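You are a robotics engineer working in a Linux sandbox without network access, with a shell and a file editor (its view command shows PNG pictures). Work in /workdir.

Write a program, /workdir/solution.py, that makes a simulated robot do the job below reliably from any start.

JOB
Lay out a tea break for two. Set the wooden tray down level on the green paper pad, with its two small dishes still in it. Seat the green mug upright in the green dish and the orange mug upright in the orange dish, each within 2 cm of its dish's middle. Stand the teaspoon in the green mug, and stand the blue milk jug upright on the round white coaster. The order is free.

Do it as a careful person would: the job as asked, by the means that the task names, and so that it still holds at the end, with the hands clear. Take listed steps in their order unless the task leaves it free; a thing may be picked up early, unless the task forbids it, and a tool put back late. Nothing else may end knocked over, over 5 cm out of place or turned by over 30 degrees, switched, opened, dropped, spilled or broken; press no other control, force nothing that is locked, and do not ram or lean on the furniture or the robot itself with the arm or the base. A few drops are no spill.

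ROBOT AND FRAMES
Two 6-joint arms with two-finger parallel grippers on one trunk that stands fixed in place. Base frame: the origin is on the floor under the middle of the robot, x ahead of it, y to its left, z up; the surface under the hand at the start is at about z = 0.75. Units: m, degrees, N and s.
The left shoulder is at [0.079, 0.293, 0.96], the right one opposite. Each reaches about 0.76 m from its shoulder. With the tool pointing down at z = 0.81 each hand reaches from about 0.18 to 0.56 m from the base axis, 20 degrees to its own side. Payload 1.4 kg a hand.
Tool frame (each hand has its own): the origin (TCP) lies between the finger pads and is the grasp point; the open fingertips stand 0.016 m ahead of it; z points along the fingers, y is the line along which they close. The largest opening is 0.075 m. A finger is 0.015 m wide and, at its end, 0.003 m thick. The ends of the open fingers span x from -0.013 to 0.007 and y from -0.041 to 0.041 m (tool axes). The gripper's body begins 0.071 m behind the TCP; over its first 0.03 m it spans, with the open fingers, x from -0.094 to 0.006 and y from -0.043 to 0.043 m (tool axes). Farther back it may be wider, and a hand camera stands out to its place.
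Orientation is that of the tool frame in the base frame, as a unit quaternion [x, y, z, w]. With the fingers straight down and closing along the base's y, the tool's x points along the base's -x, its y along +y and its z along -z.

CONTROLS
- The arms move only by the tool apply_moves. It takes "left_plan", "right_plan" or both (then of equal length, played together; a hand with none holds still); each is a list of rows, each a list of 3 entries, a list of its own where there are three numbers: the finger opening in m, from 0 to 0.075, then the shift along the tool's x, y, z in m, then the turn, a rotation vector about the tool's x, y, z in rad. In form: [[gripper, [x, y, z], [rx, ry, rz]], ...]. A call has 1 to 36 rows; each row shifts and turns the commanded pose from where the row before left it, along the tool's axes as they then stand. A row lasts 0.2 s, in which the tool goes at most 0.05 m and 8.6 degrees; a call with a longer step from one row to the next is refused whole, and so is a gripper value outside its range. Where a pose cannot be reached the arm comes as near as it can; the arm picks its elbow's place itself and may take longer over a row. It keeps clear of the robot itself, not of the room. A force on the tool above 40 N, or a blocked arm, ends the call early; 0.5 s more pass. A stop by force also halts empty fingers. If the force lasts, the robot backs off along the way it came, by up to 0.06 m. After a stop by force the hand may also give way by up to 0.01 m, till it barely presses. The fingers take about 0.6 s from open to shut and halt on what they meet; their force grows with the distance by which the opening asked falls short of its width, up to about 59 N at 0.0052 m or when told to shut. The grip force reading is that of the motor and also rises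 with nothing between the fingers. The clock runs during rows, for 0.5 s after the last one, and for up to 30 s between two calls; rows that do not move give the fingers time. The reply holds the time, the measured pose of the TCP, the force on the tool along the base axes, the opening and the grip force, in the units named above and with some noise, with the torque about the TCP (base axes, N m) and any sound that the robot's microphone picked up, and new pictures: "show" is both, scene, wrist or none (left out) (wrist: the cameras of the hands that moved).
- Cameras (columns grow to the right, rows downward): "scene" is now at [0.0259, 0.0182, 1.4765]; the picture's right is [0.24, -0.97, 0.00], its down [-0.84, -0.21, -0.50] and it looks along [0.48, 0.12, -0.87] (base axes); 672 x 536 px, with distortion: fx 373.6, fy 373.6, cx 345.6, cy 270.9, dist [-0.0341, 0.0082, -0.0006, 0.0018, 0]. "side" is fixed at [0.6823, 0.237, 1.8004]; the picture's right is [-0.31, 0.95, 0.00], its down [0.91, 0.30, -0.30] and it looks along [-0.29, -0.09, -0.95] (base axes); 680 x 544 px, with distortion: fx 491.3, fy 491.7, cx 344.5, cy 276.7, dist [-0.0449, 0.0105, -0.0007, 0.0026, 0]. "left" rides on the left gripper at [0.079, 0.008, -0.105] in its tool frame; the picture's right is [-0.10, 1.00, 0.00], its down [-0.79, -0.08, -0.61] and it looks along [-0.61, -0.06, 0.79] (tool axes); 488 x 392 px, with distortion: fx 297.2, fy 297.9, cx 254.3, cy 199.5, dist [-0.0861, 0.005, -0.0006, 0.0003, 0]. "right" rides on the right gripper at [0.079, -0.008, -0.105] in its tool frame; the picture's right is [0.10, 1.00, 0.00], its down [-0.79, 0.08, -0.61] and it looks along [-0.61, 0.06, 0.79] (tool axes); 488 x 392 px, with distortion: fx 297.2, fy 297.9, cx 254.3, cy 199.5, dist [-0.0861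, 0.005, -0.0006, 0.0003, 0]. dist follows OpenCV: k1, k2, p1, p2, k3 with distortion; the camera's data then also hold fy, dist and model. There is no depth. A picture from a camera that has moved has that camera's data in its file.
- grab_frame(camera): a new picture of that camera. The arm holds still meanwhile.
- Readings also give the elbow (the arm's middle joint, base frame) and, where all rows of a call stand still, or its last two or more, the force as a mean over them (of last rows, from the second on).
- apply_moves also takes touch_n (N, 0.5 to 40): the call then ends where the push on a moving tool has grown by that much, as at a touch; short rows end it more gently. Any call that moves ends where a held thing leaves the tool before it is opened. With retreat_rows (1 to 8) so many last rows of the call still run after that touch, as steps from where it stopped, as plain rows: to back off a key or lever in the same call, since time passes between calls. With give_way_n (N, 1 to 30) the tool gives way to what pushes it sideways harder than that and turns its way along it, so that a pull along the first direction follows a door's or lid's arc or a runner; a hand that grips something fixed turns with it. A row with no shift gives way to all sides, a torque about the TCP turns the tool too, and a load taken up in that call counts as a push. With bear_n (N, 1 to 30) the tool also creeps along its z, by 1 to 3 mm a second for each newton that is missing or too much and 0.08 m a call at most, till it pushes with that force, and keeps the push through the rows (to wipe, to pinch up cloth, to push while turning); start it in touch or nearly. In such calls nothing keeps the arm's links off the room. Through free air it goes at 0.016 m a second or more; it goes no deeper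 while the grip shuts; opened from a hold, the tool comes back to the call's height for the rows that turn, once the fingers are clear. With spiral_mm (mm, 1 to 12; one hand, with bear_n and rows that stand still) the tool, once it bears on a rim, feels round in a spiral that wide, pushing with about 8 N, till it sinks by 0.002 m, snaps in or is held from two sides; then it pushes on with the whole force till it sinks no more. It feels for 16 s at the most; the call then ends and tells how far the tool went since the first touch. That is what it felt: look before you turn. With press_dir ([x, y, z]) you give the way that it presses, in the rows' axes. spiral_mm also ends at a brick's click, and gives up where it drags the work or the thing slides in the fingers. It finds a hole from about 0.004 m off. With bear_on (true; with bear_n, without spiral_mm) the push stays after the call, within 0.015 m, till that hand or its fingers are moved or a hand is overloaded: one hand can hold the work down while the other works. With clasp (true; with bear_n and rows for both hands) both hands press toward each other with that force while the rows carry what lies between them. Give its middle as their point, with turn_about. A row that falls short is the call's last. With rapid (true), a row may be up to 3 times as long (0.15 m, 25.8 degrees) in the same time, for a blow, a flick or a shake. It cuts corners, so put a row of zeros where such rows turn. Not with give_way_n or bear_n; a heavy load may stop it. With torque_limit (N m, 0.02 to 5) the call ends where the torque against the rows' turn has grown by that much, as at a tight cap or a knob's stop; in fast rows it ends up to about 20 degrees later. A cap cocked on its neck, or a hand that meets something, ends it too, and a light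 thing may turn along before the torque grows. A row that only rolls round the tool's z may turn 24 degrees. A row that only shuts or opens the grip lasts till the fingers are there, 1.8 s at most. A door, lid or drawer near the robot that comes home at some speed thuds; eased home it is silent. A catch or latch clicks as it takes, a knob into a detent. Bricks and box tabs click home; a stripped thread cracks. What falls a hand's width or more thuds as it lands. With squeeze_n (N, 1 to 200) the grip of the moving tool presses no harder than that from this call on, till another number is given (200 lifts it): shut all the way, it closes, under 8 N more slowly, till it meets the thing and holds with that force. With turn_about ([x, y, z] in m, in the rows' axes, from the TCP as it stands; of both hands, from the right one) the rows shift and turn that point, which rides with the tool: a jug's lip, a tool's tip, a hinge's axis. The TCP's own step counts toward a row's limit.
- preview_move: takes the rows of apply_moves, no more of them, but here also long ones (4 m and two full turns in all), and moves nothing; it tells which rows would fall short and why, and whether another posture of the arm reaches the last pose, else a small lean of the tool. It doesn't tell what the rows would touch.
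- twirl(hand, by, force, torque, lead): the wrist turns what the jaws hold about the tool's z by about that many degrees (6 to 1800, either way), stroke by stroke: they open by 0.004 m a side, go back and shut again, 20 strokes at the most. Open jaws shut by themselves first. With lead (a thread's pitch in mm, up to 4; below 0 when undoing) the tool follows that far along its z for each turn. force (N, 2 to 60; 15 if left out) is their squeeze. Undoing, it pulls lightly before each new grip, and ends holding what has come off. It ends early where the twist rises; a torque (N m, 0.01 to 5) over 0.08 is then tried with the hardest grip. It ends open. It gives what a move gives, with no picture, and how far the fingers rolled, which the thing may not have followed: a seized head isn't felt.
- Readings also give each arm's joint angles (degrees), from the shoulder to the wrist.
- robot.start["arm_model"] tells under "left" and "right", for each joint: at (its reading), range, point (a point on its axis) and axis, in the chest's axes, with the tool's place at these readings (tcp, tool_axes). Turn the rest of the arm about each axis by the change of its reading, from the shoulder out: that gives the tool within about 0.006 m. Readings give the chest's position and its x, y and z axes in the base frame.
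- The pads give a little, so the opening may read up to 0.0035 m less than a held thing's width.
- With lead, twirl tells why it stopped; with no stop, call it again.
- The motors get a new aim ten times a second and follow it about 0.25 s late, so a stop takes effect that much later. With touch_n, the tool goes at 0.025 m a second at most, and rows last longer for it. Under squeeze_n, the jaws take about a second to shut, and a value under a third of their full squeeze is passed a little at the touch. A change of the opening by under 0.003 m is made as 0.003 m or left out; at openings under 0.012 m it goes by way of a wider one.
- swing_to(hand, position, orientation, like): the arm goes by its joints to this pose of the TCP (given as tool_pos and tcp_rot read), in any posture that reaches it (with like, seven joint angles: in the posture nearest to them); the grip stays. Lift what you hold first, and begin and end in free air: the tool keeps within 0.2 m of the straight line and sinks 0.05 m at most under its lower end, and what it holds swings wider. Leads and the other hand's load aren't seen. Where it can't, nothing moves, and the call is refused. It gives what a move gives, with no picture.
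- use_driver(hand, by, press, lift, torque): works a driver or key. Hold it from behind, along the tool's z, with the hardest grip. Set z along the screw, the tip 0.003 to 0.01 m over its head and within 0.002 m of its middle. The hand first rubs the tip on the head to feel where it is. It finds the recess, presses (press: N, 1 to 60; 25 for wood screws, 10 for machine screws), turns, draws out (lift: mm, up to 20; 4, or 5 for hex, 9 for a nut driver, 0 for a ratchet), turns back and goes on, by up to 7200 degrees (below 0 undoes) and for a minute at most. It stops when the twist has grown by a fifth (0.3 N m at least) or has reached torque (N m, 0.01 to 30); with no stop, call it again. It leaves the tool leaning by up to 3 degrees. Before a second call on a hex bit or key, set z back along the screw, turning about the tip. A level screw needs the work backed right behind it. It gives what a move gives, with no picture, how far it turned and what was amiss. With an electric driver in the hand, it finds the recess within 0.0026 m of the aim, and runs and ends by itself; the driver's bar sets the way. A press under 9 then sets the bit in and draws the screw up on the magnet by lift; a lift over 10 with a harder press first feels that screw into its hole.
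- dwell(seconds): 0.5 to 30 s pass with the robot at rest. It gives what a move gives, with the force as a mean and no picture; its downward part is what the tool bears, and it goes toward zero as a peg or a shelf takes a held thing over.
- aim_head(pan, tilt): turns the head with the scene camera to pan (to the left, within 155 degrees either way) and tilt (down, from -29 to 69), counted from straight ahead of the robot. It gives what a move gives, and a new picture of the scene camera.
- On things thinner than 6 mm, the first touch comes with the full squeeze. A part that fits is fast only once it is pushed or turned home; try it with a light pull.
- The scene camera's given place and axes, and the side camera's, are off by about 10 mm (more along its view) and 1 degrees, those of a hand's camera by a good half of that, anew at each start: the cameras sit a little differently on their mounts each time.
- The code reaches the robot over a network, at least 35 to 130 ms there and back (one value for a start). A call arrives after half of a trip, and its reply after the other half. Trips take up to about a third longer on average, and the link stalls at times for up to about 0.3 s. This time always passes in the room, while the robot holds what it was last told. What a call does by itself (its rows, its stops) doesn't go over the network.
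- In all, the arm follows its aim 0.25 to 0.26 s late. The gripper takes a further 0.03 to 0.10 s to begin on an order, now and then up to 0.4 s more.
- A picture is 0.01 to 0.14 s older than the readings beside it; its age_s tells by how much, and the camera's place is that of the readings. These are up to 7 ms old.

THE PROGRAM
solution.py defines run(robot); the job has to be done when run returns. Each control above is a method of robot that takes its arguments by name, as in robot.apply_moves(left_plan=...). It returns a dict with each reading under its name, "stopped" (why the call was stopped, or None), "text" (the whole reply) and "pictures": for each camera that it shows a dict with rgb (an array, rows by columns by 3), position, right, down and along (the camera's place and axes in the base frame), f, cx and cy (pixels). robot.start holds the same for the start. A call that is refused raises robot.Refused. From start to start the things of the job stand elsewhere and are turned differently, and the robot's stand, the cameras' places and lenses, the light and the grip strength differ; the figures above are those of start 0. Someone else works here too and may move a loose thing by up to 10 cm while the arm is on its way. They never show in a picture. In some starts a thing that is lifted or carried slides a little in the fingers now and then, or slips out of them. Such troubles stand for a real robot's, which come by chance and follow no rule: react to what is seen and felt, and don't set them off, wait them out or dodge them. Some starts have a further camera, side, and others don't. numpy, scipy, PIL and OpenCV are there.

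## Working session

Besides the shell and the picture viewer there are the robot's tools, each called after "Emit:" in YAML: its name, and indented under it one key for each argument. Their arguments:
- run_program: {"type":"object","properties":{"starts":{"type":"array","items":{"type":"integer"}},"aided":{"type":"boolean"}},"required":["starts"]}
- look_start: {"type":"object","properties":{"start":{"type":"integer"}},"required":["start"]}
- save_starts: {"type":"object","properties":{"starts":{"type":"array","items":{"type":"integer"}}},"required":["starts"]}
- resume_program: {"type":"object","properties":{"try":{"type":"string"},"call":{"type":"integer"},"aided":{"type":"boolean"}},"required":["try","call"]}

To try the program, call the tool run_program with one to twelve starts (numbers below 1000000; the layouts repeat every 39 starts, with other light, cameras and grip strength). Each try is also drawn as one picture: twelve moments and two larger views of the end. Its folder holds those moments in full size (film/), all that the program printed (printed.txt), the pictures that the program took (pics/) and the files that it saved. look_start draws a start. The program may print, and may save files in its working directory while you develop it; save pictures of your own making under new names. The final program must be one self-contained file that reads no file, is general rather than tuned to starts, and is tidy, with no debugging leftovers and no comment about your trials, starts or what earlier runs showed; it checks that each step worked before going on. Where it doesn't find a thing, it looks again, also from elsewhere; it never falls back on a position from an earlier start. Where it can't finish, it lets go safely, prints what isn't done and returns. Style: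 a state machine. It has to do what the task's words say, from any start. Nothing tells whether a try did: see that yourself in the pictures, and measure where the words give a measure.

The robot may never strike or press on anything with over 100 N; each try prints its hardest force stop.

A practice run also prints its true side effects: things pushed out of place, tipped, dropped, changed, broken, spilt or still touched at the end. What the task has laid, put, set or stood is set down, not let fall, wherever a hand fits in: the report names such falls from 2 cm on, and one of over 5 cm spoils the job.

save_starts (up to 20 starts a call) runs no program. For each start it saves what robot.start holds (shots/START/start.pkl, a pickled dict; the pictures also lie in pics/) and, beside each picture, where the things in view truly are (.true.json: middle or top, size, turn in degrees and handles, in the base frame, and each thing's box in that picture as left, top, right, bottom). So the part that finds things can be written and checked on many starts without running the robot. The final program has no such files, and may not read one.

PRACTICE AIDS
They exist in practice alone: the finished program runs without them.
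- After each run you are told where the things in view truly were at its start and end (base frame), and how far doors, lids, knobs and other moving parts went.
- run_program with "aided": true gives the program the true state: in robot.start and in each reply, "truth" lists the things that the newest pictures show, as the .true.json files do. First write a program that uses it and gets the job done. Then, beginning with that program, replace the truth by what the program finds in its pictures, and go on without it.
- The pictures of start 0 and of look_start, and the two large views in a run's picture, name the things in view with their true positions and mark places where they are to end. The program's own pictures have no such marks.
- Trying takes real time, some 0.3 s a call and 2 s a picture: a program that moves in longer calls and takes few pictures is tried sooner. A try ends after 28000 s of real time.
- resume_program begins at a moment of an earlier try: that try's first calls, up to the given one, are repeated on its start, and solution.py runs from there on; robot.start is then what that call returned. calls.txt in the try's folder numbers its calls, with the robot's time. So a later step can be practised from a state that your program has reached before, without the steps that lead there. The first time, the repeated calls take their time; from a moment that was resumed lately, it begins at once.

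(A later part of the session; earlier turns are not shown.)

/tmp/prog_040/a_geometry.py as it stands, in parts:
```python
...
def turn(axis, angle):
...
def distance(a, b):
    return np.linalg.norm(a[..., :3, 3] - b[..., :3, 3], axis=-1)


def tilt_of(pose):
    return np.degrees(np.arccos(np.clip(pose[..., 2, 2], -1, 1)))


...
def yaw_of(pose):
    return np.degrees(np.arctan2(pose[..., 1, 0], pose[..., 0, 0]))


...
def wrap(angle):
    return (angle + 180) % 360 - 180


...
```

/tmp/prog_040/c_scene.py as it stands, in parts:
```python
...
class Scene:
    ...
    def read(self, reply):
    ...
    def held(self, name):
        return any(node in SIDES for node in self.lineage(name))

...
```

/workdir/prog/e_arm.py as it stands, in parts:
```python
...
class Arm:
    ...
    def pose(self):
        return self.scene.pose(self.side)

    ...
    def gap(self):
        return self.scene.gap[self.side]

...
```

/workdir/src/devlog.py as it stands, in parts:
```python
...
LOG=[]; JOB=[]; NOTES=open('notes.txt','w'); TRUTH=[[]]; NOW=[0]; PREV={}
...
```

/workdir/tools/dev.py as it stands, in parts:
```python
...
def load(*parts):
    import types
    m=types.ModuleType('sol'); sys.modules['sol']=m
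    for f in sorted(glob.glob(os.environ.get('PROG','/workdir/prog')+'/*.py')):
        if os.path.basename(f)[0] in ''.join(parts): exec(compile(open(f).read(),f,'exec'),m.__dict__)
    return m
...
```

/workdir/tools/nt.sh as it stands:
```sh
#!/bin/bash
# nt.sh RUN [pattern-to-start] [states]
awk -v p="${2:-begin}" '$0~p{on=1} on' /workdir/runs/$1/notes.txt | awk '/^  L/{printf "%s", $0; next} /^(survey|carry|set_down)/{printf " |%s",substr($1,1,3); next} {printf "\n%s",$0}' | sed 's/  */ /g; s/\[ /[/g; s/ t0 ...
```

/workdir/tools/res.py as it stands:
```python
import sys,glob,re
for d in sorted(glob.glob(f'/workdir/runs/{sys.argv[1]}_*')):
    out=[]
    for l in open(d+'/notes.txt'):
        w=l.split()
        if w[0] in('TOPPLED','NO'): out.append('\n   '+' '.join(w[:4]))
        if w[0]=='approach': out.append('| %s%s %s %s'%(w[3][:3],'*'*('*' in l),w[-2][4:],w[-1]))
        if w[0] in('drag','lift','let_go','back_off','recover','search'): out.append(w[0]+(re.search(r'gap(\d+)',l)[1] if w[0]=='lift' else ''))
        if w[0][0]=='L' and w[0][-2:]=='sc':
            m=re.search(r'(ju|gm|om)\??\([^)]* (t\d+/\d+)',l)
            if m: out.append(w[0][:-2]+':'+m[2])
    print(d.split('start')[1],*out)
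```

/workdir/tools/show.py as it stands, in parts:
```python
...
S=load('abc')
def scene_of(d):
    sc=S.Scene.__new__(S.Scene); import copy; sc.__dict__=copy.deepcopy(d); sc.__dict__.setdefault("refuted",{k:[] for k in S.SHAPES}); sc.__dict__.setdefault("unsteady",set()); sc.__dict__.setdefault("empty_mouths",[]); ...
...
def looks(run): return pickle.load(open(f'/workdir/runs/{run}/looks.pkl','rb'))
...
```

Emit:
run_program:
  starts: [1089,1090,1091,1092,1093,1094,1095,1096,1097,1098,1099,1100]

```text
start 1089: the program ran to its end; ended at 300 s after 164 calls; force stops 0; side effects: none; picture: runs/040_start1089/film.png
truly, at the start (base frame, m): finished work tray middle [0.7, -0.149, 0.765], turned -90.0 degrees; paper pad middle [0.46, -0.168, 0.753], turned 3.0 degrees; mug middle [0.441, 0.18, 0.797], turned -90.0 degrees; clay trinket dish middle [0.685, -0.105, 0.764], turned -90.0 degrees; mug middle [0.53, -0.399, 0.797], turned -90.0 degrees; clay trinket dish middle [0.715, -0.193, 0.764], turned -90.0 degrees; teaspoon middle [0.68, -0.302, 0.757], turned -179.0 degrees; milk jug middle [0.579, 0.066, 0.8], turned 54.0 degrees; coaster blank middle [0.645, 0.21, 0.752], turned -77.0 degrees
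truly, at the end (base frame, m): finished work tray middle [0.467, -0.172, 0.772], turned -86.0 degrees; paper pad middle [0.46, -0.168, 0.753], turned 3.0 degrees; mug middle [0.428, -0.118, 0.827], turned 169.0 degrees; clay trinket dish middle [0.449, -0.128, 0.771], turned -87.0 degrees; mug middle [0.497, -0.224, 0.827], turned -53.0 degrees; clay trinket dish middle [0.485, -0.215, 0.771], turned -86.0 degrees; teaspoon middle [0.466, -0.127, 0.85], turned 167.0 degrees; milk jug middle [0.658, 0.219, 0.805], turned 20.0 degrees; coaster blank middle [0.645, 0.21, 0.752], turned -77.0 degrees
tries {'tray': 1, 'green mug': 1, 'orange mug': 1, 'jug': 1, 'spoon': 2} stops 0 t 299.8

start 1090: the program ran to its end; ended at 304 s after 144 calls; force stops 0; side effects: none; picture: runs/040_start1090/film.png
truly, at the start (base frame, m): finished work tray middle [0.65, -0.002, 0.765], turned -90.0 degrees; paper pad middle [0.404, -0.08, 0.753], turned 0.0 degrees; mug middle [0.346, 0.28, 0.797], turned -90.0 degrees; clay trinket dish middle [0.635, 0.042, 0.764], turned -90.0 degrees; mug middle [0.387, -0.375, 0.797], turned -90.0 degrees; clay trinket dish middle [0.665, -0.046, 0.764], turned -90.0 degrees; teaspoon middle [0.538, -0.37, 0.757], turned -8.0 degrees; milk jug middle [0.585, 0.2, 0.8], turned 30.0 degrees; coaster blank middle [0.824, 0.209, 0.752], turned -92.0 degrees
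truly, at the end (base frame, m): finished work tray middle [0.413, -0.079, 0.772], turned -89.0 degrees; paper pad middle [0.404, -0.08, 0.753], turned 0.0 degrees; mug middle [0.409, -0.028, 0.827], turned 48.0 degrees; clay trinket dish middle [0.397, -0.035, 0.771], turned -90.0 degrees; mug middle [0.446, -0.129, 0.827], turned -21.0 degrees; clay trinket dish middle [0.427, -0.125, 0.771], turned -92.0 degrees; teaspoon middle [0.417, -0.053, 0.851], turned 152.0 degrees; milk jug middle [0.825, 0.208, 0.805], turned -6.0 degrees; coaster blank middle [0.824, 0.209, 0.752], turned -92.0 degrees
tries {'tray': 1, 'green mug': 1, 'orange mug': 1, 'jug': 1, 'spoon': 1} stops 0 t 303.5

start 1091: the program ran to its end; ended at 331 s after 169 calls; force stops 0; side effects: none; picture: runs/040_start1091/film.png
truly, at the start (base frame, m): finished work tray middle [0.65, -0.048, 0.765], turned -90.0 degrees; paper pad middle [0.396, -0.069, 0.753], turned -161.0 degrees; mug middle [0.391, 0.179, 0.797], turned -90.0 degrees; clay trinket dish middle [0.635, -0.004, 0.764], turned -90.0 degrees; mug middle [0.423, -0.426, 0.797], turned -90.0 degrees; clay trinket dish middle [0.665, -0.092, 0.764], turned -90.0 degrees; teaspoon middle [0.675, -0.285, 0.757], turned -107.0 degrees; milk jug middle [0.497, 0.362, 0.8], turned 13.0 degrees; coaster blank middle [0.677, 0.346, 0.752], turned 146.0 degrees
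truly, at the end (base frame, m): finished work tray middle [0.392, -0.07, 0.772], turned -71.0 degrees; paper pad middle [0.396, -0.069, 0.753], turned -161.0 degrees; mug middle [0.353, -0.043, 0.827], turned -164.0 degrees; clay trinket dish middle [0.364, -0.034, 0.771], turned -70.0 degrees; mug middle [0.436, -0.11, 0.827], turned -8.0 degrees; clay trinket dish middle [0.42, -0.107, 0.771], turned -71.0 degrees; teaspoon middle [0.377, -0.017, 0.851], turned -106.0 degrees; milk jug middle [0.7, 0.338, 0.805], turned -19.0 degrees; coaster blank middle [0.677, 0.346, 0.752], turned 146.0 degrees
tries {'tray': 1, 'green mug': 1, 'orange mug': 1, 'jug': 1, 'spoon': 2} stops 0 t 330.4

start 1092: the program ran to its end; ended at 278 s after 142 calls; force stops 0; side effects: none; picture: runs/040_start1092/film.png
truly, at the start (base frame, m): finished work tray middle [0.65, 0.05, 0.765], turned -90.0 degrees; paper pad middle [0.423, 0.06, 0.753], turned -90.0 degrees; mug middle [0.429, 0.388, 0.797], turned -90.0 degrees; clay trinket dish middle [0.635, 0.094, 0.764], turned -90.0 degrees; mug middle [0.356, -0.135, 0.797], turned -90.0 degrees; clay trinket dish middle [0.665, 0.006, 0.764], turned -90.0 degrees; teaspoon middle [0.53, -0.13, 0.757], turned -45.0 degrees; milk jug middle [0.587, 0.527, 0.8], turned 33.0 degrees; coaster blank middle [0.725, 0.304, 0.752], turned 23.0 degrees
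truly, at the end (base frame, m): finished work tray middle [0.42, 0.063, 0.772], turned -89.0 degrees; paper pad middle [0.421, 0.06, 0.753], turned -90.0 degrees; mug middle [0.411, 0.121, 0.827], turned 60.0 degrees; clay trinket dish middle [0.404, 0.106, 0.771], turned -88.0 degrees; mug middle [0.428, 0.014, 0.827], turned -151.0 degrees; clay trinket dish middle [0.437, 0.02, 0.771], turned -89.0 degrees; teaspoon middle [0.419, 0.106, 0.848], turned -168.0 degrees; milk jug middle [0.746, 0.311, 0.805], turned 24.0 degrees; coaster blank middle [0.725, 0.304, 0.752], turned 23.0 degrees
tries {'tray': 1, 'green mug': 1, 'orange mug': 1, 'jug': 1, 'spoon': 1} stops 0 t 278.2

start 1093: the program ran to its end; ended at 275 s after 137 calls; force stops 0; side effects: none; picture: runs/040_start1093/film.png
truly, at the start (base frame, m): finished work tray middle [0.65, 0.037, 0.765], turned -90.0 degrees; paper pad middle [0.423, 0.047, 0.753], turned -90.0 degrees; mug middle [0.444, 0.311, 0.797], turned -90.0 degrees; clay trinket dish middle [0.635, 0.081, 0.764], turned -90.0 degrees; mug middle [0.459, -0.18, 0.797], turned -90.0 degrees; clay trinket dish middle [0.665, -0.007, 0.764], turned -90.0 degrees; teaspoon middle [0.643, -0.321, 0.757], turned 30.0 degrees; milk jug middle [0.543, 0.481, 0.8], turned -115.0 degrees; coaster blank middle [0.751, 0.295, 0.752], turned -167.0 degrees
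truly, at the end (base frame, m): finished work tray middle [0.415, 0.049, 0.772], turned -89.0 degrees; paper pad middle [0.419, 0.047, 0.753], turned -90.0 degrees; mug middle [0.385, 0.098, 0.827], turned 166.0 degrees; clay trinket dish middle [0.399, 0.092, 0.771], turned -89.0 degrees; mug middle [0.443, -0.006, 0.827], turned -26.0 degrees; clay trinket dish middle [0.43, 0.005, 0.771], turned -89.0 degrees; teaspoon middle [0.427, 0.088, 0.853], turned 159.0 degrees; milk jug middle [0.732, 0.291, 0.805], turned -169.0 degrees; coaster blank middle [0.751, 0.295, 0.752], turned -167.0 degrees
tries {'tray': 1, 'green mug': 1, 'orange mug': 1, 'jug': 1, 'spoon': 1} stops 0 t 275.4

start 1094: the program ran to its end; ended at 286 s after 148 calls; force stops 0; side effects: none; picture: runs/040_start1094/film.png
truly, at the start (base frame, m): finished work tray middle [0.6, -0.036, 0.765], turned -90.0 degrees; paper pad middle [0.342, -0.007, 0.753], turned -96.0 degrees; mug middle [0.493, 0.213, 0.797], turned -90.0 degrees; clay trinket dish middle [0.585, 0.008, 0.764], turned -90.0 degrees; mug middle [0.377, -0.436, 0.797], turned -90.0 degrees; clay trinket dish middle [0.615, -0.08, 0.764], turned -90.0 degrees; teaspoon middle [0.562, -0.309, 0.757], turned 139.0 degrees; milk jug middle [0.473, 0.392, 0.8], turned -131.0 degrees; coaster blank middle [0.749, 0.213, 0.752], turned -178.0 degrees
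truly, at the end (base frame, m): finished work tray middle [0.337, -0.006, 0.772], turned -93.0 degrees; paper pad middle [0.342, -0.007, 0.753], turned -96.0 degrees; mug middle [0.312, 0.036, 0.827], turned -176.0 degrees; clay trinket dish middle [0.325, 0.038, 0.771], turned -94.0 degrees; mug middle [0.362, -0.06, 0.827], turned -37.0 degrees; clay trinket dish middle [0.349, -0.051, 0.771], turned -95.0 degrees; teaspoon middle [0.345, 0.045, 0.848], turned -151.0 degrees; milk jug middle [0.736, 0.218, 0.805], turned 162.0 degrees; coaster blank middle [0.749, 0.213, 0.752], turned -178.0 degrees
tries {'tray': 1, 'green mug': 2, 'orange mug': 1, 'jug': 1, 'spoon': 1} stops 0 t 286.3

start 1095: the program ran to its end; ended at 318 s after 151 calls; force stops 0; side effects: none; picture: runs/040_start1095/film.png
truly, at the start (base frame, m): finished work tray middle [0.711, 0.0, 0.765], turned -90.0 degrees; paper pad middle [0.448, -0.005, 0.753], turned 166.0 degrees; mug middle [0.495, 0.354, 0.797], turned -90.0 degrees; clay trinket dish middle [0.696, 0.044, 0.764], turned -90.0 degrees; mug middle [0.436, -0.403, 0.797], turned -90.0 degrees; clay trinket dish middle [0.726, -0.044, 0.764], turned -90.0 degrees; teaspoon middle [0.584, -0.265, 0.757], turned -13.0 degrees; milk jug middle [0.632, 0.373, 0.8], turned -142.0 degrees; coaster blank middle [0.827, 0.272, 0.752], turned -100.0 degrees
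truly, at the end (base frame, m): finished work tray middle [0.433, 0.004, 0.772], turned -105.0 degrees; paper pad middle [0.448, -0.005, 0.753], turned 166.0 degrees; mug middle [0.412, 0.057, 0.827], turned 169.0 degrees; clay trinket dish middle [0.43, 0.051, 0.771], turned -105.0 degrees; mug middle [0.447, -0.05, 0.827], turned -37.0 degrees; clay trinket dish middle [0.436, -0.042, 0.771], turned -105.0 degrees; teaspoon middle [0.44, 0.038, 0.85], turned 119.0 degrees; milk jug middle [0.802, 0.265, 0.805], turned -149.0 degrees; coaster blank middle [0.827, 0.272, 0.752], turned -100.0 degrees
tries {'tray': 1, 'green mug': 1, 'orange mug': 1, 'jug': 1, 'spoon': 1} stops 0 t 318.4

start 1096: the program ran to its end; ended at 317 s after 154 calls; force stops 0; side effects: none; picture: runs/040_start1096/film.png
truly, at the start (base frame, m): finished work tray middle [0.6, -0.166, 0.765], turned -90.0 degrees; paper pad middle [0.351, -0.187, 0.753], turned 3.0 degrees; mug middle [0.426, 0.071, 0.797], turned -90.0 degrees; clay trinket dish middle [0.585, -0.122, 0.764], turned -90.0 degrees; mug middle [0.316, -0.523, 0.797], turned -90.0 degrees; clay trinket dish middle [0.615, -0.21, 0.764], turned -90.0 degrees; teaspoon middle [0.554, -0.324, 0.757], turned 4.0 degrees; milk jug middle [0.436, 0.26, 0.8], turned -118.0 degrees; coaster blank middle [0.715, 0.141, 0.752], turned -18.0 degrees
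truly, at the end (base frame, m): finished work tray middle [0.362, -0.194, 0.772], turned -86.0 degrees; paper pad middle [0.351, -0.187, 0.753], turned 3.0 degrees; mug middle [0.33, -0.151, 0.827], turned 179.0 degrees; clay trinket dish middle [0.344, -0.151, 0.771], turned -85.0 degrees; mug middle [0.397, -0.24, 0.827], turned -12.0 degrees; clay trinket dish middle [0.381, -0.237, 0.771], turned -86.0 degrees; teaspoon middle [0.365, -0.167, 0.851], turned 138.0 degrees; milk jug middle [0.699, 0.144, 0.805], turned 175.0 degrees; coaster blank middle [0.715, 0.141, 0.752], turned -18.0 degrees
tries {'tray': 1, 'green mug': 2, 'orange mug': 1, 'jug': 1, 'spoon': 1} stops 0 t 317.1

start 1097: the program ran to its end; ended at 353 s after 181 calls; force stops 0; side effects: none; picture: runs/040_start1097/film.png
truly, at the start (base frame, m): finished work tray middle [0.684, 0.0, 0.765], turned -90.0 degrees; paper pad middle [0.457, 0.01, 0.753], turned -90.0 degrees; mug middle [0.348, 0.198, 0.797], turned -90.0 degrees; clay trinket dish middle [0.669, 0.044, 0.764], turned -90.0 degrees; mug middle [0.52, -0.17, 0.797], turned -90.0 degrees; clay trinket dish middle [0.699, -0.044, 0.764], turned -90.0 degrees; teaspoon middle [0.666, -0.306, 0.757], turned 178.0 degrees; milk jug middle [0.471, 0.364, 0.8], turned 41.0 degrees; coaster blank middle [0.776, 0.414, 0.752], turned 2.0 degrees
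truly, at the end (base frame, m): finished work tray middle [0.464, 0.015, 0.772], turned -90.0 degrees; paper pad middle [0.457, 0.01, 0.753], turned -90.0 degrees; mug middle [0.452, 0.073, 0.827], turned 82.0 degrees; clay trinket dish middle [0.449, 0.058, 0.771], turned -89.0 degrees; mug middle [0.473, -0.033, 0.827], turned -150.0 degrees; clay trinket dish middle [0.48, -0.029, 0.771], turned -90.0 degrees; teaspoon middle [0.472, 0.059, 0.852], turned -165.0 degrees; milk jug middle [0.798, 0.416, 0.805], turned 0.0 degrees; coaster blank middle [0.776, 0.414, 0.752], turned 2.0 degrees
tries {'tray': 2, 'green mug': 1, 'orange mug': 1, 'jug': 1, 'spoon': 2} stops 0 t 352.7

start 1098: the program ran to its end; ended at 327 s after 181 calls; force stops 0; side effects: none; picture: runs/040_start1098/film.png
truly, at the start (base frame, m): finished work tray middle [0.65, 0.168, 0.765], turned -90.0 degrees; paper pad middle [0.391, 0.205, 0.753], turned 99.0 degrees; mug middle [0.385, 0.43, 0.797], turned -90.0 degrees; clay trinket dish middle [0.635, 0.212, 0.764], turned -90.0 degrees; mug middle [0.357, -0.102, 0.797], turned -90.0 degrees; clay trinket dish middle [0.665, 0.124, 0.764], turned -90.0 degrees; teaspoon middle [0.613, -0.16, 0.757], turned 156.0 degrees; milk jug middle [0.563, 0.556, 0.8], turned 82.0 degrees; coaster blank middle [0.759, 0.425, 0.752], turned -82.0 degrees
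truly, at the end (base frame, m): finished work tray middle [0.392, 0.206, 0.772], turned -84.0 degrees; paper pad middle [0.391, 0.205, 0.753], turned 99.0 degrees; mug middle [0.359, 0.25, 0.827], turned 178.0 degrees; clay trinket dish middle [0.372, 0.248, 0.771], turned -84.0 degrees; mug middle [0.427, 0.16, 0.827], turned -14.0 degrees; clay trinket dish middle [0.411, 0.164, 0.771], turned -84.0 degrees; teaspoon middle [0.393, 0.267, 0.852], turned -135.0 degrees; milk jug middle [0.782, 0.42, 0.805], turned -6.0 degrees; coaster blank middle [0.759, 0.425, 0.752], turned -82.0 degrees
tries {'tray': 1, 'green mug': 1, 'orange mug': 1, 'jug': 2, 'spoon': 2} stops 0 t 327.1

start 1099: the program ran to its end; ended at 1170 s after 461 calls; force stops 0; side effects: none; picture: runs/040_start1099/film.png
truly, at the start (base frame, m): finished work tray middle [0.68, 0.0, 0.765], turned -90.0 degrees; paper pad middle [0.442, -0.001, 0.753], turned 176.0 degrees; mug middle [0.487, 0.342, 0.797], turned -90.0 degrees; clay trinket dish middle [0.665, 0.044, 0.764], turned -90.0 degrees; mug middle [0.488, -0.258, 0.797], turned -90.0 degrees; clay trinket dish middle [0.695, -0.044, 0.764], turned -90.0 degrees; teaspoon middle [0.644, -0.222, 0.757], turned -164.0 degrees; milk jug middle [0.616, 0.314, 0.8], turned 87.0 degrees; coaster blank middle [0.78, 0.267, 0.752], turned -24.0 degrees
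truly, at the end (base frame, m): finished work tray middle [0.436, 0.001, 0.772], turned -96.0 degrees; paper pad middle [0.442, -0.001, 0.753], turned 175.0 degrees; mug middle [0.404, 0.053, 0.827], turned 169.0 degrees; clay trinket dish middle [0.425, 0.046, 0.771], turned -98.0 degrees; mug middle [0.46, -0.051, 0.827], turned -37.0 degrees; clay trinket dish middle [0.444, -0.044, 0.771], turned -97.0 degrees; teaspoon middle [0.445, 0.063, 0.854], turned -146.0 degrees; milk jug middle [0.783, 0.25, 0.805], turned -53.0 degrees; coaster blank middle [0.78, 0.267, 0.752], turned -24.0 degrees
Not done: the spoon is not in its place at the green mug (not found: spoon).
tries {'tray': 1, 'green mug': 1, 'orange mug': 1, 'jug': 18, 'spoon': 2} stops 1 t 1170.0

start 1100: the program ran to its end; ended at 346 s after 172 calls; force stops 0; side effects: none; picture: runs/040_start1100/film.png
truly, at the start (base frame, m): finished work tray middle [0.6, 0.071, 0.765], turned -90.0 degrees; paper pad middle [0.353, 0.073, 0.753], turned 163.0 degrees; mug middle [0.457, 0.328, 0.797], turned -90.0 degrees; clay trinket dish middle [0.585, 0.115, 0.764], turned -90.0 degrees; mug middle [0.443, -0.318, 0.797], turned -90.0 degrees; clay trinket dish middle [0.615, 0.027, 0.764], turned -90.0 degrees; teaspoon middle [0.615, -0.263, 0.757], turned -117.0 degrees; milk jug middle [0.489, 0.532, 0.8], turned 67.0 degrees; coaster blank middle [0.7, 0.247, 0.752], turned 83.0 degrees
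truly, at the end (base frame, m): finished work tray middle [0.349, 0.072, 0.772], turned -110.0 degrees; paper pad middle [0.353, 0.073, 0.753], turned 163.0 degrees; mug middle [0.356, 0.133, 0.827], turned 60.0 degrees; clay trinket dish middle [0.35, 0.119, 0.771], turned -109.0 degrees; mug middle [0.358, 0.013, 0.827], turned -67.0 degrees; clay trinket dish middle [0.35, 0.027, 0.771], turned -109.0 degrees; teaspoon middle [0.358, 0.129, 0.849], turned -145.0 degrees; milk jug middle [0.718, 0.252, 0.805], turned 16.0 degrees; coaster blank middle [0.7, 0.247, 0.752], turned 83.0 degrees
tries {'tray': 1, 'green mug': 1, 'orange mug': 1, 'jug': 1, 'spoon': 3} stops 2 t 346.1
```

```bash
cd /workdir; python3 tools/res.py 040 | grep -E "^(1099|1100|1098|1097)"; tools/nt.sh 040_start1099 "let_go.*orange" 90 150
```

```text
1097 | ora* 0.7 tilt10 lift6 let_go | tra 4.7 tilt40 lift5 let_go | gre 0.3 tilt0 lift7 let_go | ora 0.5 tilt9 lift6 let_go | jug 0.8 tilt70 lift60 let_go | spo* 1.8 tilt39 lift7 let_go | spo 0.5 tilt9 lift7 let_go
1098 | tra 1.9 tilt15 lift5 let_go | gre 0.2 tilt0 lift8 let_go | ora 0.3 tilt9 lift6 let_go | jug 0.5 tilt64 back_off | jug 1.2 tilt65 lift61 let_go | spo* 1.7 tilt39 lift7 let_go | spo 0.5 tilt0 lift8 let_go
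1099 | tra 3.7 tilt45 lift5 let_go | gre 0.3 tilt10 lift7 let_go | ora 0.3 tilt10 lift6 let_go | jug 1.2 tilt70 lift60 recover back_off | jug* 8.4 tilt40 drag | jug 4.2 tilt30 back_off | jug* 9.0 tilt50 drag | jug* 14.6 tilt50 drag | jug 6.4 tilt73 back_off | jug* 17.7 tilt50 drag | jug 6.1 tilt69 back_off | jug* 17.2 tilt54 back_off | jug* 18.0 tilt54 back_off search | jug* 15.4 tilt50 drag | jug* 25.9 tilt50 drag | jug* 9.7 tilt50 drag | jug* 11.1 tilt24 drag | jug 7.5 tilt83 back_off | jug* 7.6 tilt25 drag | jug 7.2 tilt69 back_off | jug 8.0 tilt32 lift61 let_go | spo* 1.7 tilt39 lift7 let_go | spo 0.5 tilt10 lift8 let_go search search
1100 | tra 1.3 tilt15 lift5 let_go | gre 0.2 tilt0 lift7 let_go | ora 0.3 tilt0 lift8 let_go | jug 0.2 tilt55 lift60 let_go | spo* 1.9 tilt29 lift2 let_go | spo 0.5 tilt9 lift8 recover back_off | spo 1.2 tilt9 lift7 recover back_off
let_go c83 t175 orange mug r [435 -78 864] gap6.7 off[1 0 0] L35ri |sur L36sc 
approach c89 t187 jug l [251 522 1022] gap27.2 cost1.2 tilt70 L37le L38le 
grasp c93 t195 jug l [604 264 856] gap75.0 off[-8 1 -38 0 0 0] L39le 
lift c96 t200 jug l [624 291 835] gap60.5 off[0 0 0 0 0 0] L40le |car
 STOPPED 99 stopped in row 8 (left hand): the held thing left the tool; the comman
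recover c99 t206 jug l [704 277 894] gap0.0
back_off c99 t206 jug l [704 277 894] gap0.0 off[-53 3 -26 1 -4 -2] |sur L41sc 
approach c104 t217 jug* l [249 519 1019] gap75.0 cost8.4 tilt40 L42le L43le L44le 
drag c110 t230 jug* l [615 406 812] gap12.0 |sur L45sc 
approach c118 t251 jug l [250 520 1021] gap0.0 cost4.2 tilt30 L46le L47le 
back_off c122 t261 jug l [593 331 832] gap75.0 off[14 -18 -48 -11 -17 7] |sur L48sc 
approach c127 t275 jug* l [248 519 1019] gap75.0 cost9.0 tilt50 L49le L50le 
drag c131 t284 jug* l [637 369 807] gap11.5 |sur L51sc 
approach c139 t306 jug* l [248 519 1018] gap0.0 cost14.6 tilt50 L52le L53le 
drag c143 t318 jug* l [664 326 806] gap12.0 |sur L54sc 
approach c155 t358 jug l [250 520 1020] gap0.0 cost6.4 tilt73 L55le MISSING ['jug']
back_off c157 t367 jug l [591 236 871] gap40.0 off[-3 -26 -87 0 0 0] |sur L56sc MISSING []
approach c162 t381 jug* l [248 519 1017] gap40.0 cost17.7 tilt50 L57le L58le L59le 
drag c168 t394 jug* l [691 281 807] gap12.0 |sur L60sc 
approach c188 t462 jug l [247 521 1019] gap0.0 cost6.1 tilt69 L61le MISSING ['jug']
back_off c190 t471 jug l [596 155 851] gap75.0 off[-4 -27 -87 0 0 0] |sur L62sc MISSING []
approach c195 t485 jug* l [248 520 1017] gap75.0 cost17.2 tilt54 L63le MISSING ['jug']
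back_off c197 t493 jug* l [658 216 856] gap11.5 off[-24 -1 -95 0 0 0] |sur L64sc MISSING []
approach c202 t507 jug* l [248 519 1019] gap11.5 cost18.0 tilt54 L65le MISSING ['jug']
back_off c204 t516 jug* l [654 204 856] gap11.5 off[-23 0 -96 0 0 0] |sur L66sc 
search c209 t529 L67si MISSING []
approach c210 t529 jug* l [246 520 1017] gap11.5 cost15.4 tilt50 L68le L69le L70le 
drag c216 t546 jug* l [686 230 806] gap11.5 |sur L71sc 
approach c228 t587 jug* l [247 521 1018] gap0.3 cost25.9 tilt50 L72le L73le L74le 
drag c234 t601 jug* l [692 179 806] gap12.3 |sur L75sc 
approach c251 t656 jug* l [246 518 1016] gap0.0 cost9.7 tilt50 L76le L77le L78le 
drag c257 t670 jug* l [679 194 798] gap12.0 |sur L79sc 
approach c274 t724 jug* l [247 519 1018] gap0.0 cost11.1 tilt24 L80le L81le L82le 
drag c280 t738 jug* l [601 210 820] gap12.0 |sur L83sc 
approach c291 t765 jug l [246 521 1019] gap0.0 cost7.5 tilt83 L84le L85le 
grasp c295 t780 jug l [524 249 833] gap40.0 off[-4 5 -37 0 0 0] L86le MISSING ['jug']
back_off c297 t783 jug l [549 220 833] gap39.8 off[-2 9 1 -1 -1 2] |sur L87sc MISSING []
approach c302 t803 jug* l [247 518 1018] gap40.0 cost7.6 tilt25 L88le L89le L90le 
drag c308 t817 jug* l [545 272 830] gap12.0 |sur L91sc 
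approach c316 t840 jug l [247 519 1019] gap0.0 cost7.2 tilt69 L92le L93le 
grasp c320 t855 jug l [457 253 842] gap40.0 off[-2 4 -38 0 0 -1] L94le 
back_off c322 t858 jug l [488 230 838] gap39.8 off[31 7 -39 -18 -12 -18] |sur L95sc 
approach c327 t876 jug l [248 518 1020] gap40.0 cost8.0 tilt32 L96le L97le 
grasp c331 t891 jug l [482 223 819] gap75.0 off[0 -3 -41 0 0 0] L98le 
lift c334 t896 jug l [487 242 784] gap61.0 off[0 0 0 0 0 0] L99le |car L100sc L101le L102le |set L103le L104le 
let_go c348 t919 jug l [789 260 844] gap61.0 off[6 1 2] L105le |sur L106sc 
approach c354 t931 spoon* r [251 -523 1020] gap26.6 cost1.7 tilt39 L107ri L108ri 
grasp c358 t939 spoon* r [654 -225 799] gap33.6 off[-4 0 -41 0 0 -1] L109ri 
lift c362 t947 spoon* r [678 -220 766] gap7.0 off[-1 0 0 0 5 0] L110ri |car L111sc L112ri |set L113ri 
let_go c371 t963 spoon* r [497 -356 767] gap7.0 off[-3 1 0] L114ri |sur L115sc 
approach c377 t974 spoon r [249 -519 1020] gap27.2 cost0.5 tilt10 L116ri L117ri 
grasp c381 t981 spoon r [495 -381 808] gap34.2 off[1 0 -42 0 0 -1] L118ri 
lift c385 t990 spoon r [491 -373 766] gap8.1 off[-1 0 0 0 5 0] L119ri 
bring_near c387 t992 spoon r [489 -373 802] gap8.1 L120ri |car L121sc L122ri L123ri |set L124ri MISSING ['green mug'] L125ri L126ri 
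let_go c401 t1017 spoon r [421 42 918] gap8.1 off[2 -1 2] L127ri MISSING ['green mug', 'spoon'] |sur L128sc 
search c407 t1030 L129si MISSING ['spoon'] L130le L131sc L132ri L133sc L134le L135sc L136ri L137sc L138le L139sc L140ri L141sc L142le L143sc L144ri L1
search c434 t1102 L146si L147le L148sc L149ri L150sc L151le L152sc L153ri L154sc L155le L156sc L157ri L158sc L159le L160sc L161ri L162sc 
finish c461 t1170 
```

```bash
cd /workdir; cat > /tmp/scat2.py <<'EOF'
import sys; sys.path.insert(0,'tools')
from show import *
for f in sorted(glob.glob('runs/0[234]*/notes.txt')):
    run=f.split('/')[1]; lines=open(f).read().split('\n')
    if int(run[:3])<22: continue
    hits=[]
    for i,l in enumerate(lines):
        if 'held thing left' in l:
            st=[x for x in lines[:i] if x and x[0]!=' '][-1]
            for n in S.VESSELS:
                if n in st: hits.append((int(l.split()[1]),st.split()[0],l,n))
    if not hits or not os.path.exists(f'runs/{run}/looks.pkl'): continue
    LK=looks(run); LOG=pickle.load(open(f'runs/{run}/log.pkl','rb'))
    for c,st,l,n in hits:
        prev=[L for L in LK if L['call']<c][-1]; nxt=[L for L in LK if L['call']>c]
        sc=scene_of(prev['after']); side=sc.parent[n]
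        if side not in S.SIDES: continue
        sc.read(LOG[c]['reply']); P=sc.pose(n); land=None
        for L in nxt[:4]:
            a=scene_of(L['after'])
            if n not in a.missing and not a.held(n): land=a.pose(n); break
        print(run[:3],run[9:],n[:3],st,'row',l.split()[5],'/',len(LOG[c]['args'][side+'_plan']),'h',round(P[2,3]*1000-750),'gap',round(sc.gap[side]*1000),'->',None if land is None else (np.round((land-P)[:2,3]*1000),round(S.tilt_of(land))))
    del LK,LOG
EOF
OMP_NUM_THREADS=1 python3 /tmp/scat2.py
```

```text
023 13 gre carry row 5 / 20 h 72 gap 0 -> (array([  5., -18.]), 9)
026 1015 ora carry row 5 / 12 h 72 gap 0 -> (array([  9., -83.]), 2)
026 1017 gre bring_near row 12 / 30 h 40 gap 0 -> (array([-5.,  4.]), 2)
027 1045 jug carry row 13 / 19 h 50 gap 0 -> (array([-37.,  45.]), 90)
032 20 ora carry row 5 / 19 h 55 gap 0 -> (array([51., -1.]), 0)
035 1062 jug carry row 5 / 18 h 54 gap 0 -> (array([-50.,  41.]), 0)
037 1070 jug carry row 10 / 22 h 41 gap 0 -> (array([-40.,  -9.]), 0)
037 1070 jug carry row 15 / 19 h 58 gap 0 -> (array([-84., -14.]), 94)
037 1075 jug carry row 8 / 19 h 52 gap 0 -> (array([-42.,  10.]), 0)
039 1077 jug carry row 10 / 18 h 50 gap 0 -> (array([-62.,  42.]), 0)
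039 1077 jug carry row 8 / 18 h 45 gap 3 -> (array([-30.,  -6.]), 75)
039 1077 jug carry row 5 / 13 h 48 gap 0 -> (array([-60.,   6.]), 75)
039 1078 gre bring_near row 8 / 11 h 40 gap 0 -> (array([13., 17.]), 0)
040 1099 jug carry row 8 / 19 h 60 gap 0 -> (array([-71.,  47.]), 98)
```

```bash
cd /workdir; cat > /tmp/scat3.py <<'EOF'
import sys; sys.path.insert(0,'tools')
from show import *
for run in ('027_start1045','035_start1062','037_start1070','037_start1075','039_start1077','040_start1099'):
    lines=open(f'runs/{run}/notes.txt').read().split('\n'); hits=[]
    for i,l in enumerate(lines):
        if 'held thing left' in l and 'jug' in [x for x in lines[:i] if x and x[0]!=' '][-1]: hits.append((int(l.split()[1]),l))
    LK=looks(run); LOG=pickle.load(open(f'runs/{run}/log.pkl','rb'))
    for c,l in hits:
        prev=[L for L in LK if L['call']<c][-1]; nxt=[L for L in LK if L['call']>c]
        sc=scene_of(prev['after']); side=sc.parent['jug']; P0=sc.pose('jug'); T0=sc.pose(side)
        sc.read(LOG[c]['reply']); P=sc.pose('jug'); T=sc.pose(side)
        for L in nxt[:4]:
            a=scene_of(L['after'])
            if 'jug' not in a.missing and not a.held('jug'): land=a.pose('jug'); break
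        ang=lambda v: np.degrees(np.arctan2(v[1],v[0])); go=ang((P-P0)[:2,3]); R=S.turn('z',-go)[:2,:2]
        print(run[9:],'went',round(S.distance(P,P0)*1000),'tooldir',round(S.wrap(ang(T[:2,2])-go)),'tilt',round(180-S.tilt_of(T)),'camera z',round((sc.pose(side+' camera')-T)[2,3]*1000),'handle',round(S.wrap(S.yaw_of(P)-go)),'foot from start',np.round(R@(land-P0)[:2,3]*1000),'tilt',round(S.tilt_of(land)),'mouth dir',round(S.wrap(ang(land[:2,2])-go)) if S.tilt_of(land)>20 else '-',[v for k,v in LOG[c]['reply'].items() if 'sound' in k or 'heard' in k])
    del LK,LOG
EOF
OMP_NUM_THREADS=1 python3 /tmp/scat3.py
```

```text
1045 went 160 tooldir -22 tilt 48 camera z 16 handle 147 foot from start [127.  49.] tilt 90 mouth dir 113 []
1062 went 91 tooldir 33 tilt 74 camera z -49 handle 42 foot from start [21. -4.] tilt 0 mouth dir - []
1070 went 109 tooldir -63 tilt 57 camera z -11 handle -84 foot from start [68. 12.] tilt 0 mouth dir - []
1070 went 137 tooldir -11 tilt 59 camera z -15 handle -151 foot from start [51. 22.] tilt 94 mouth dir 176 []
1075 went 89 tooldir 54 tilt 53 camera z 0 handle 76 foot from start [42. -6.] tilt 0 mouth dir - []
1077 went 181 tooldir -21 tilt 59 camera z -17 handle -42 foot from start [106.  14.] tilt 0 mouth dir - []
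1077 went 80 tooldir 78 tilt 59 camera z -15 handle -80 foot from start [ 52. -15.] tilt 75 mouth dir -3 []
1077 went 113 tooldir 67 tilt 60 camera z -18 handle -91 foot from start [ 52. -14.] tilt 75 mouth dir -2 []
1099 went 97 tooldir 37 tilt 74 camera z -48 handle 68 foot from start [12. 35.] tilt 98 mouth dir 146 []
```

```bash
cd /workdir && ls && wc -l prog/*.py && diff -r prog /tmp/prog_040 && echo same; ls runs | tail -15; df -h /workdir | tail -1
```

```text
out
pics
prog
runs
shots
solution.py
src
start0
tools
   193 prog/a_geometry.py
   198 prog/b_things.py
   754 prog/c_scene.py
   487 prog/d_planner.py
   106 prog/e_arm.py
   330 prog/f_job.py
  2068 total
same
039_start1086
039_start1087
039_start1088
040_start1089
040_start1090
040_start1091
040_start1092
040_start1093
040_start1094
040_start1095
040_start1096
040_start1097
040_start1098
040_start1099
040_start1100
/dev/vda        252G   20G   62G  24% /
```

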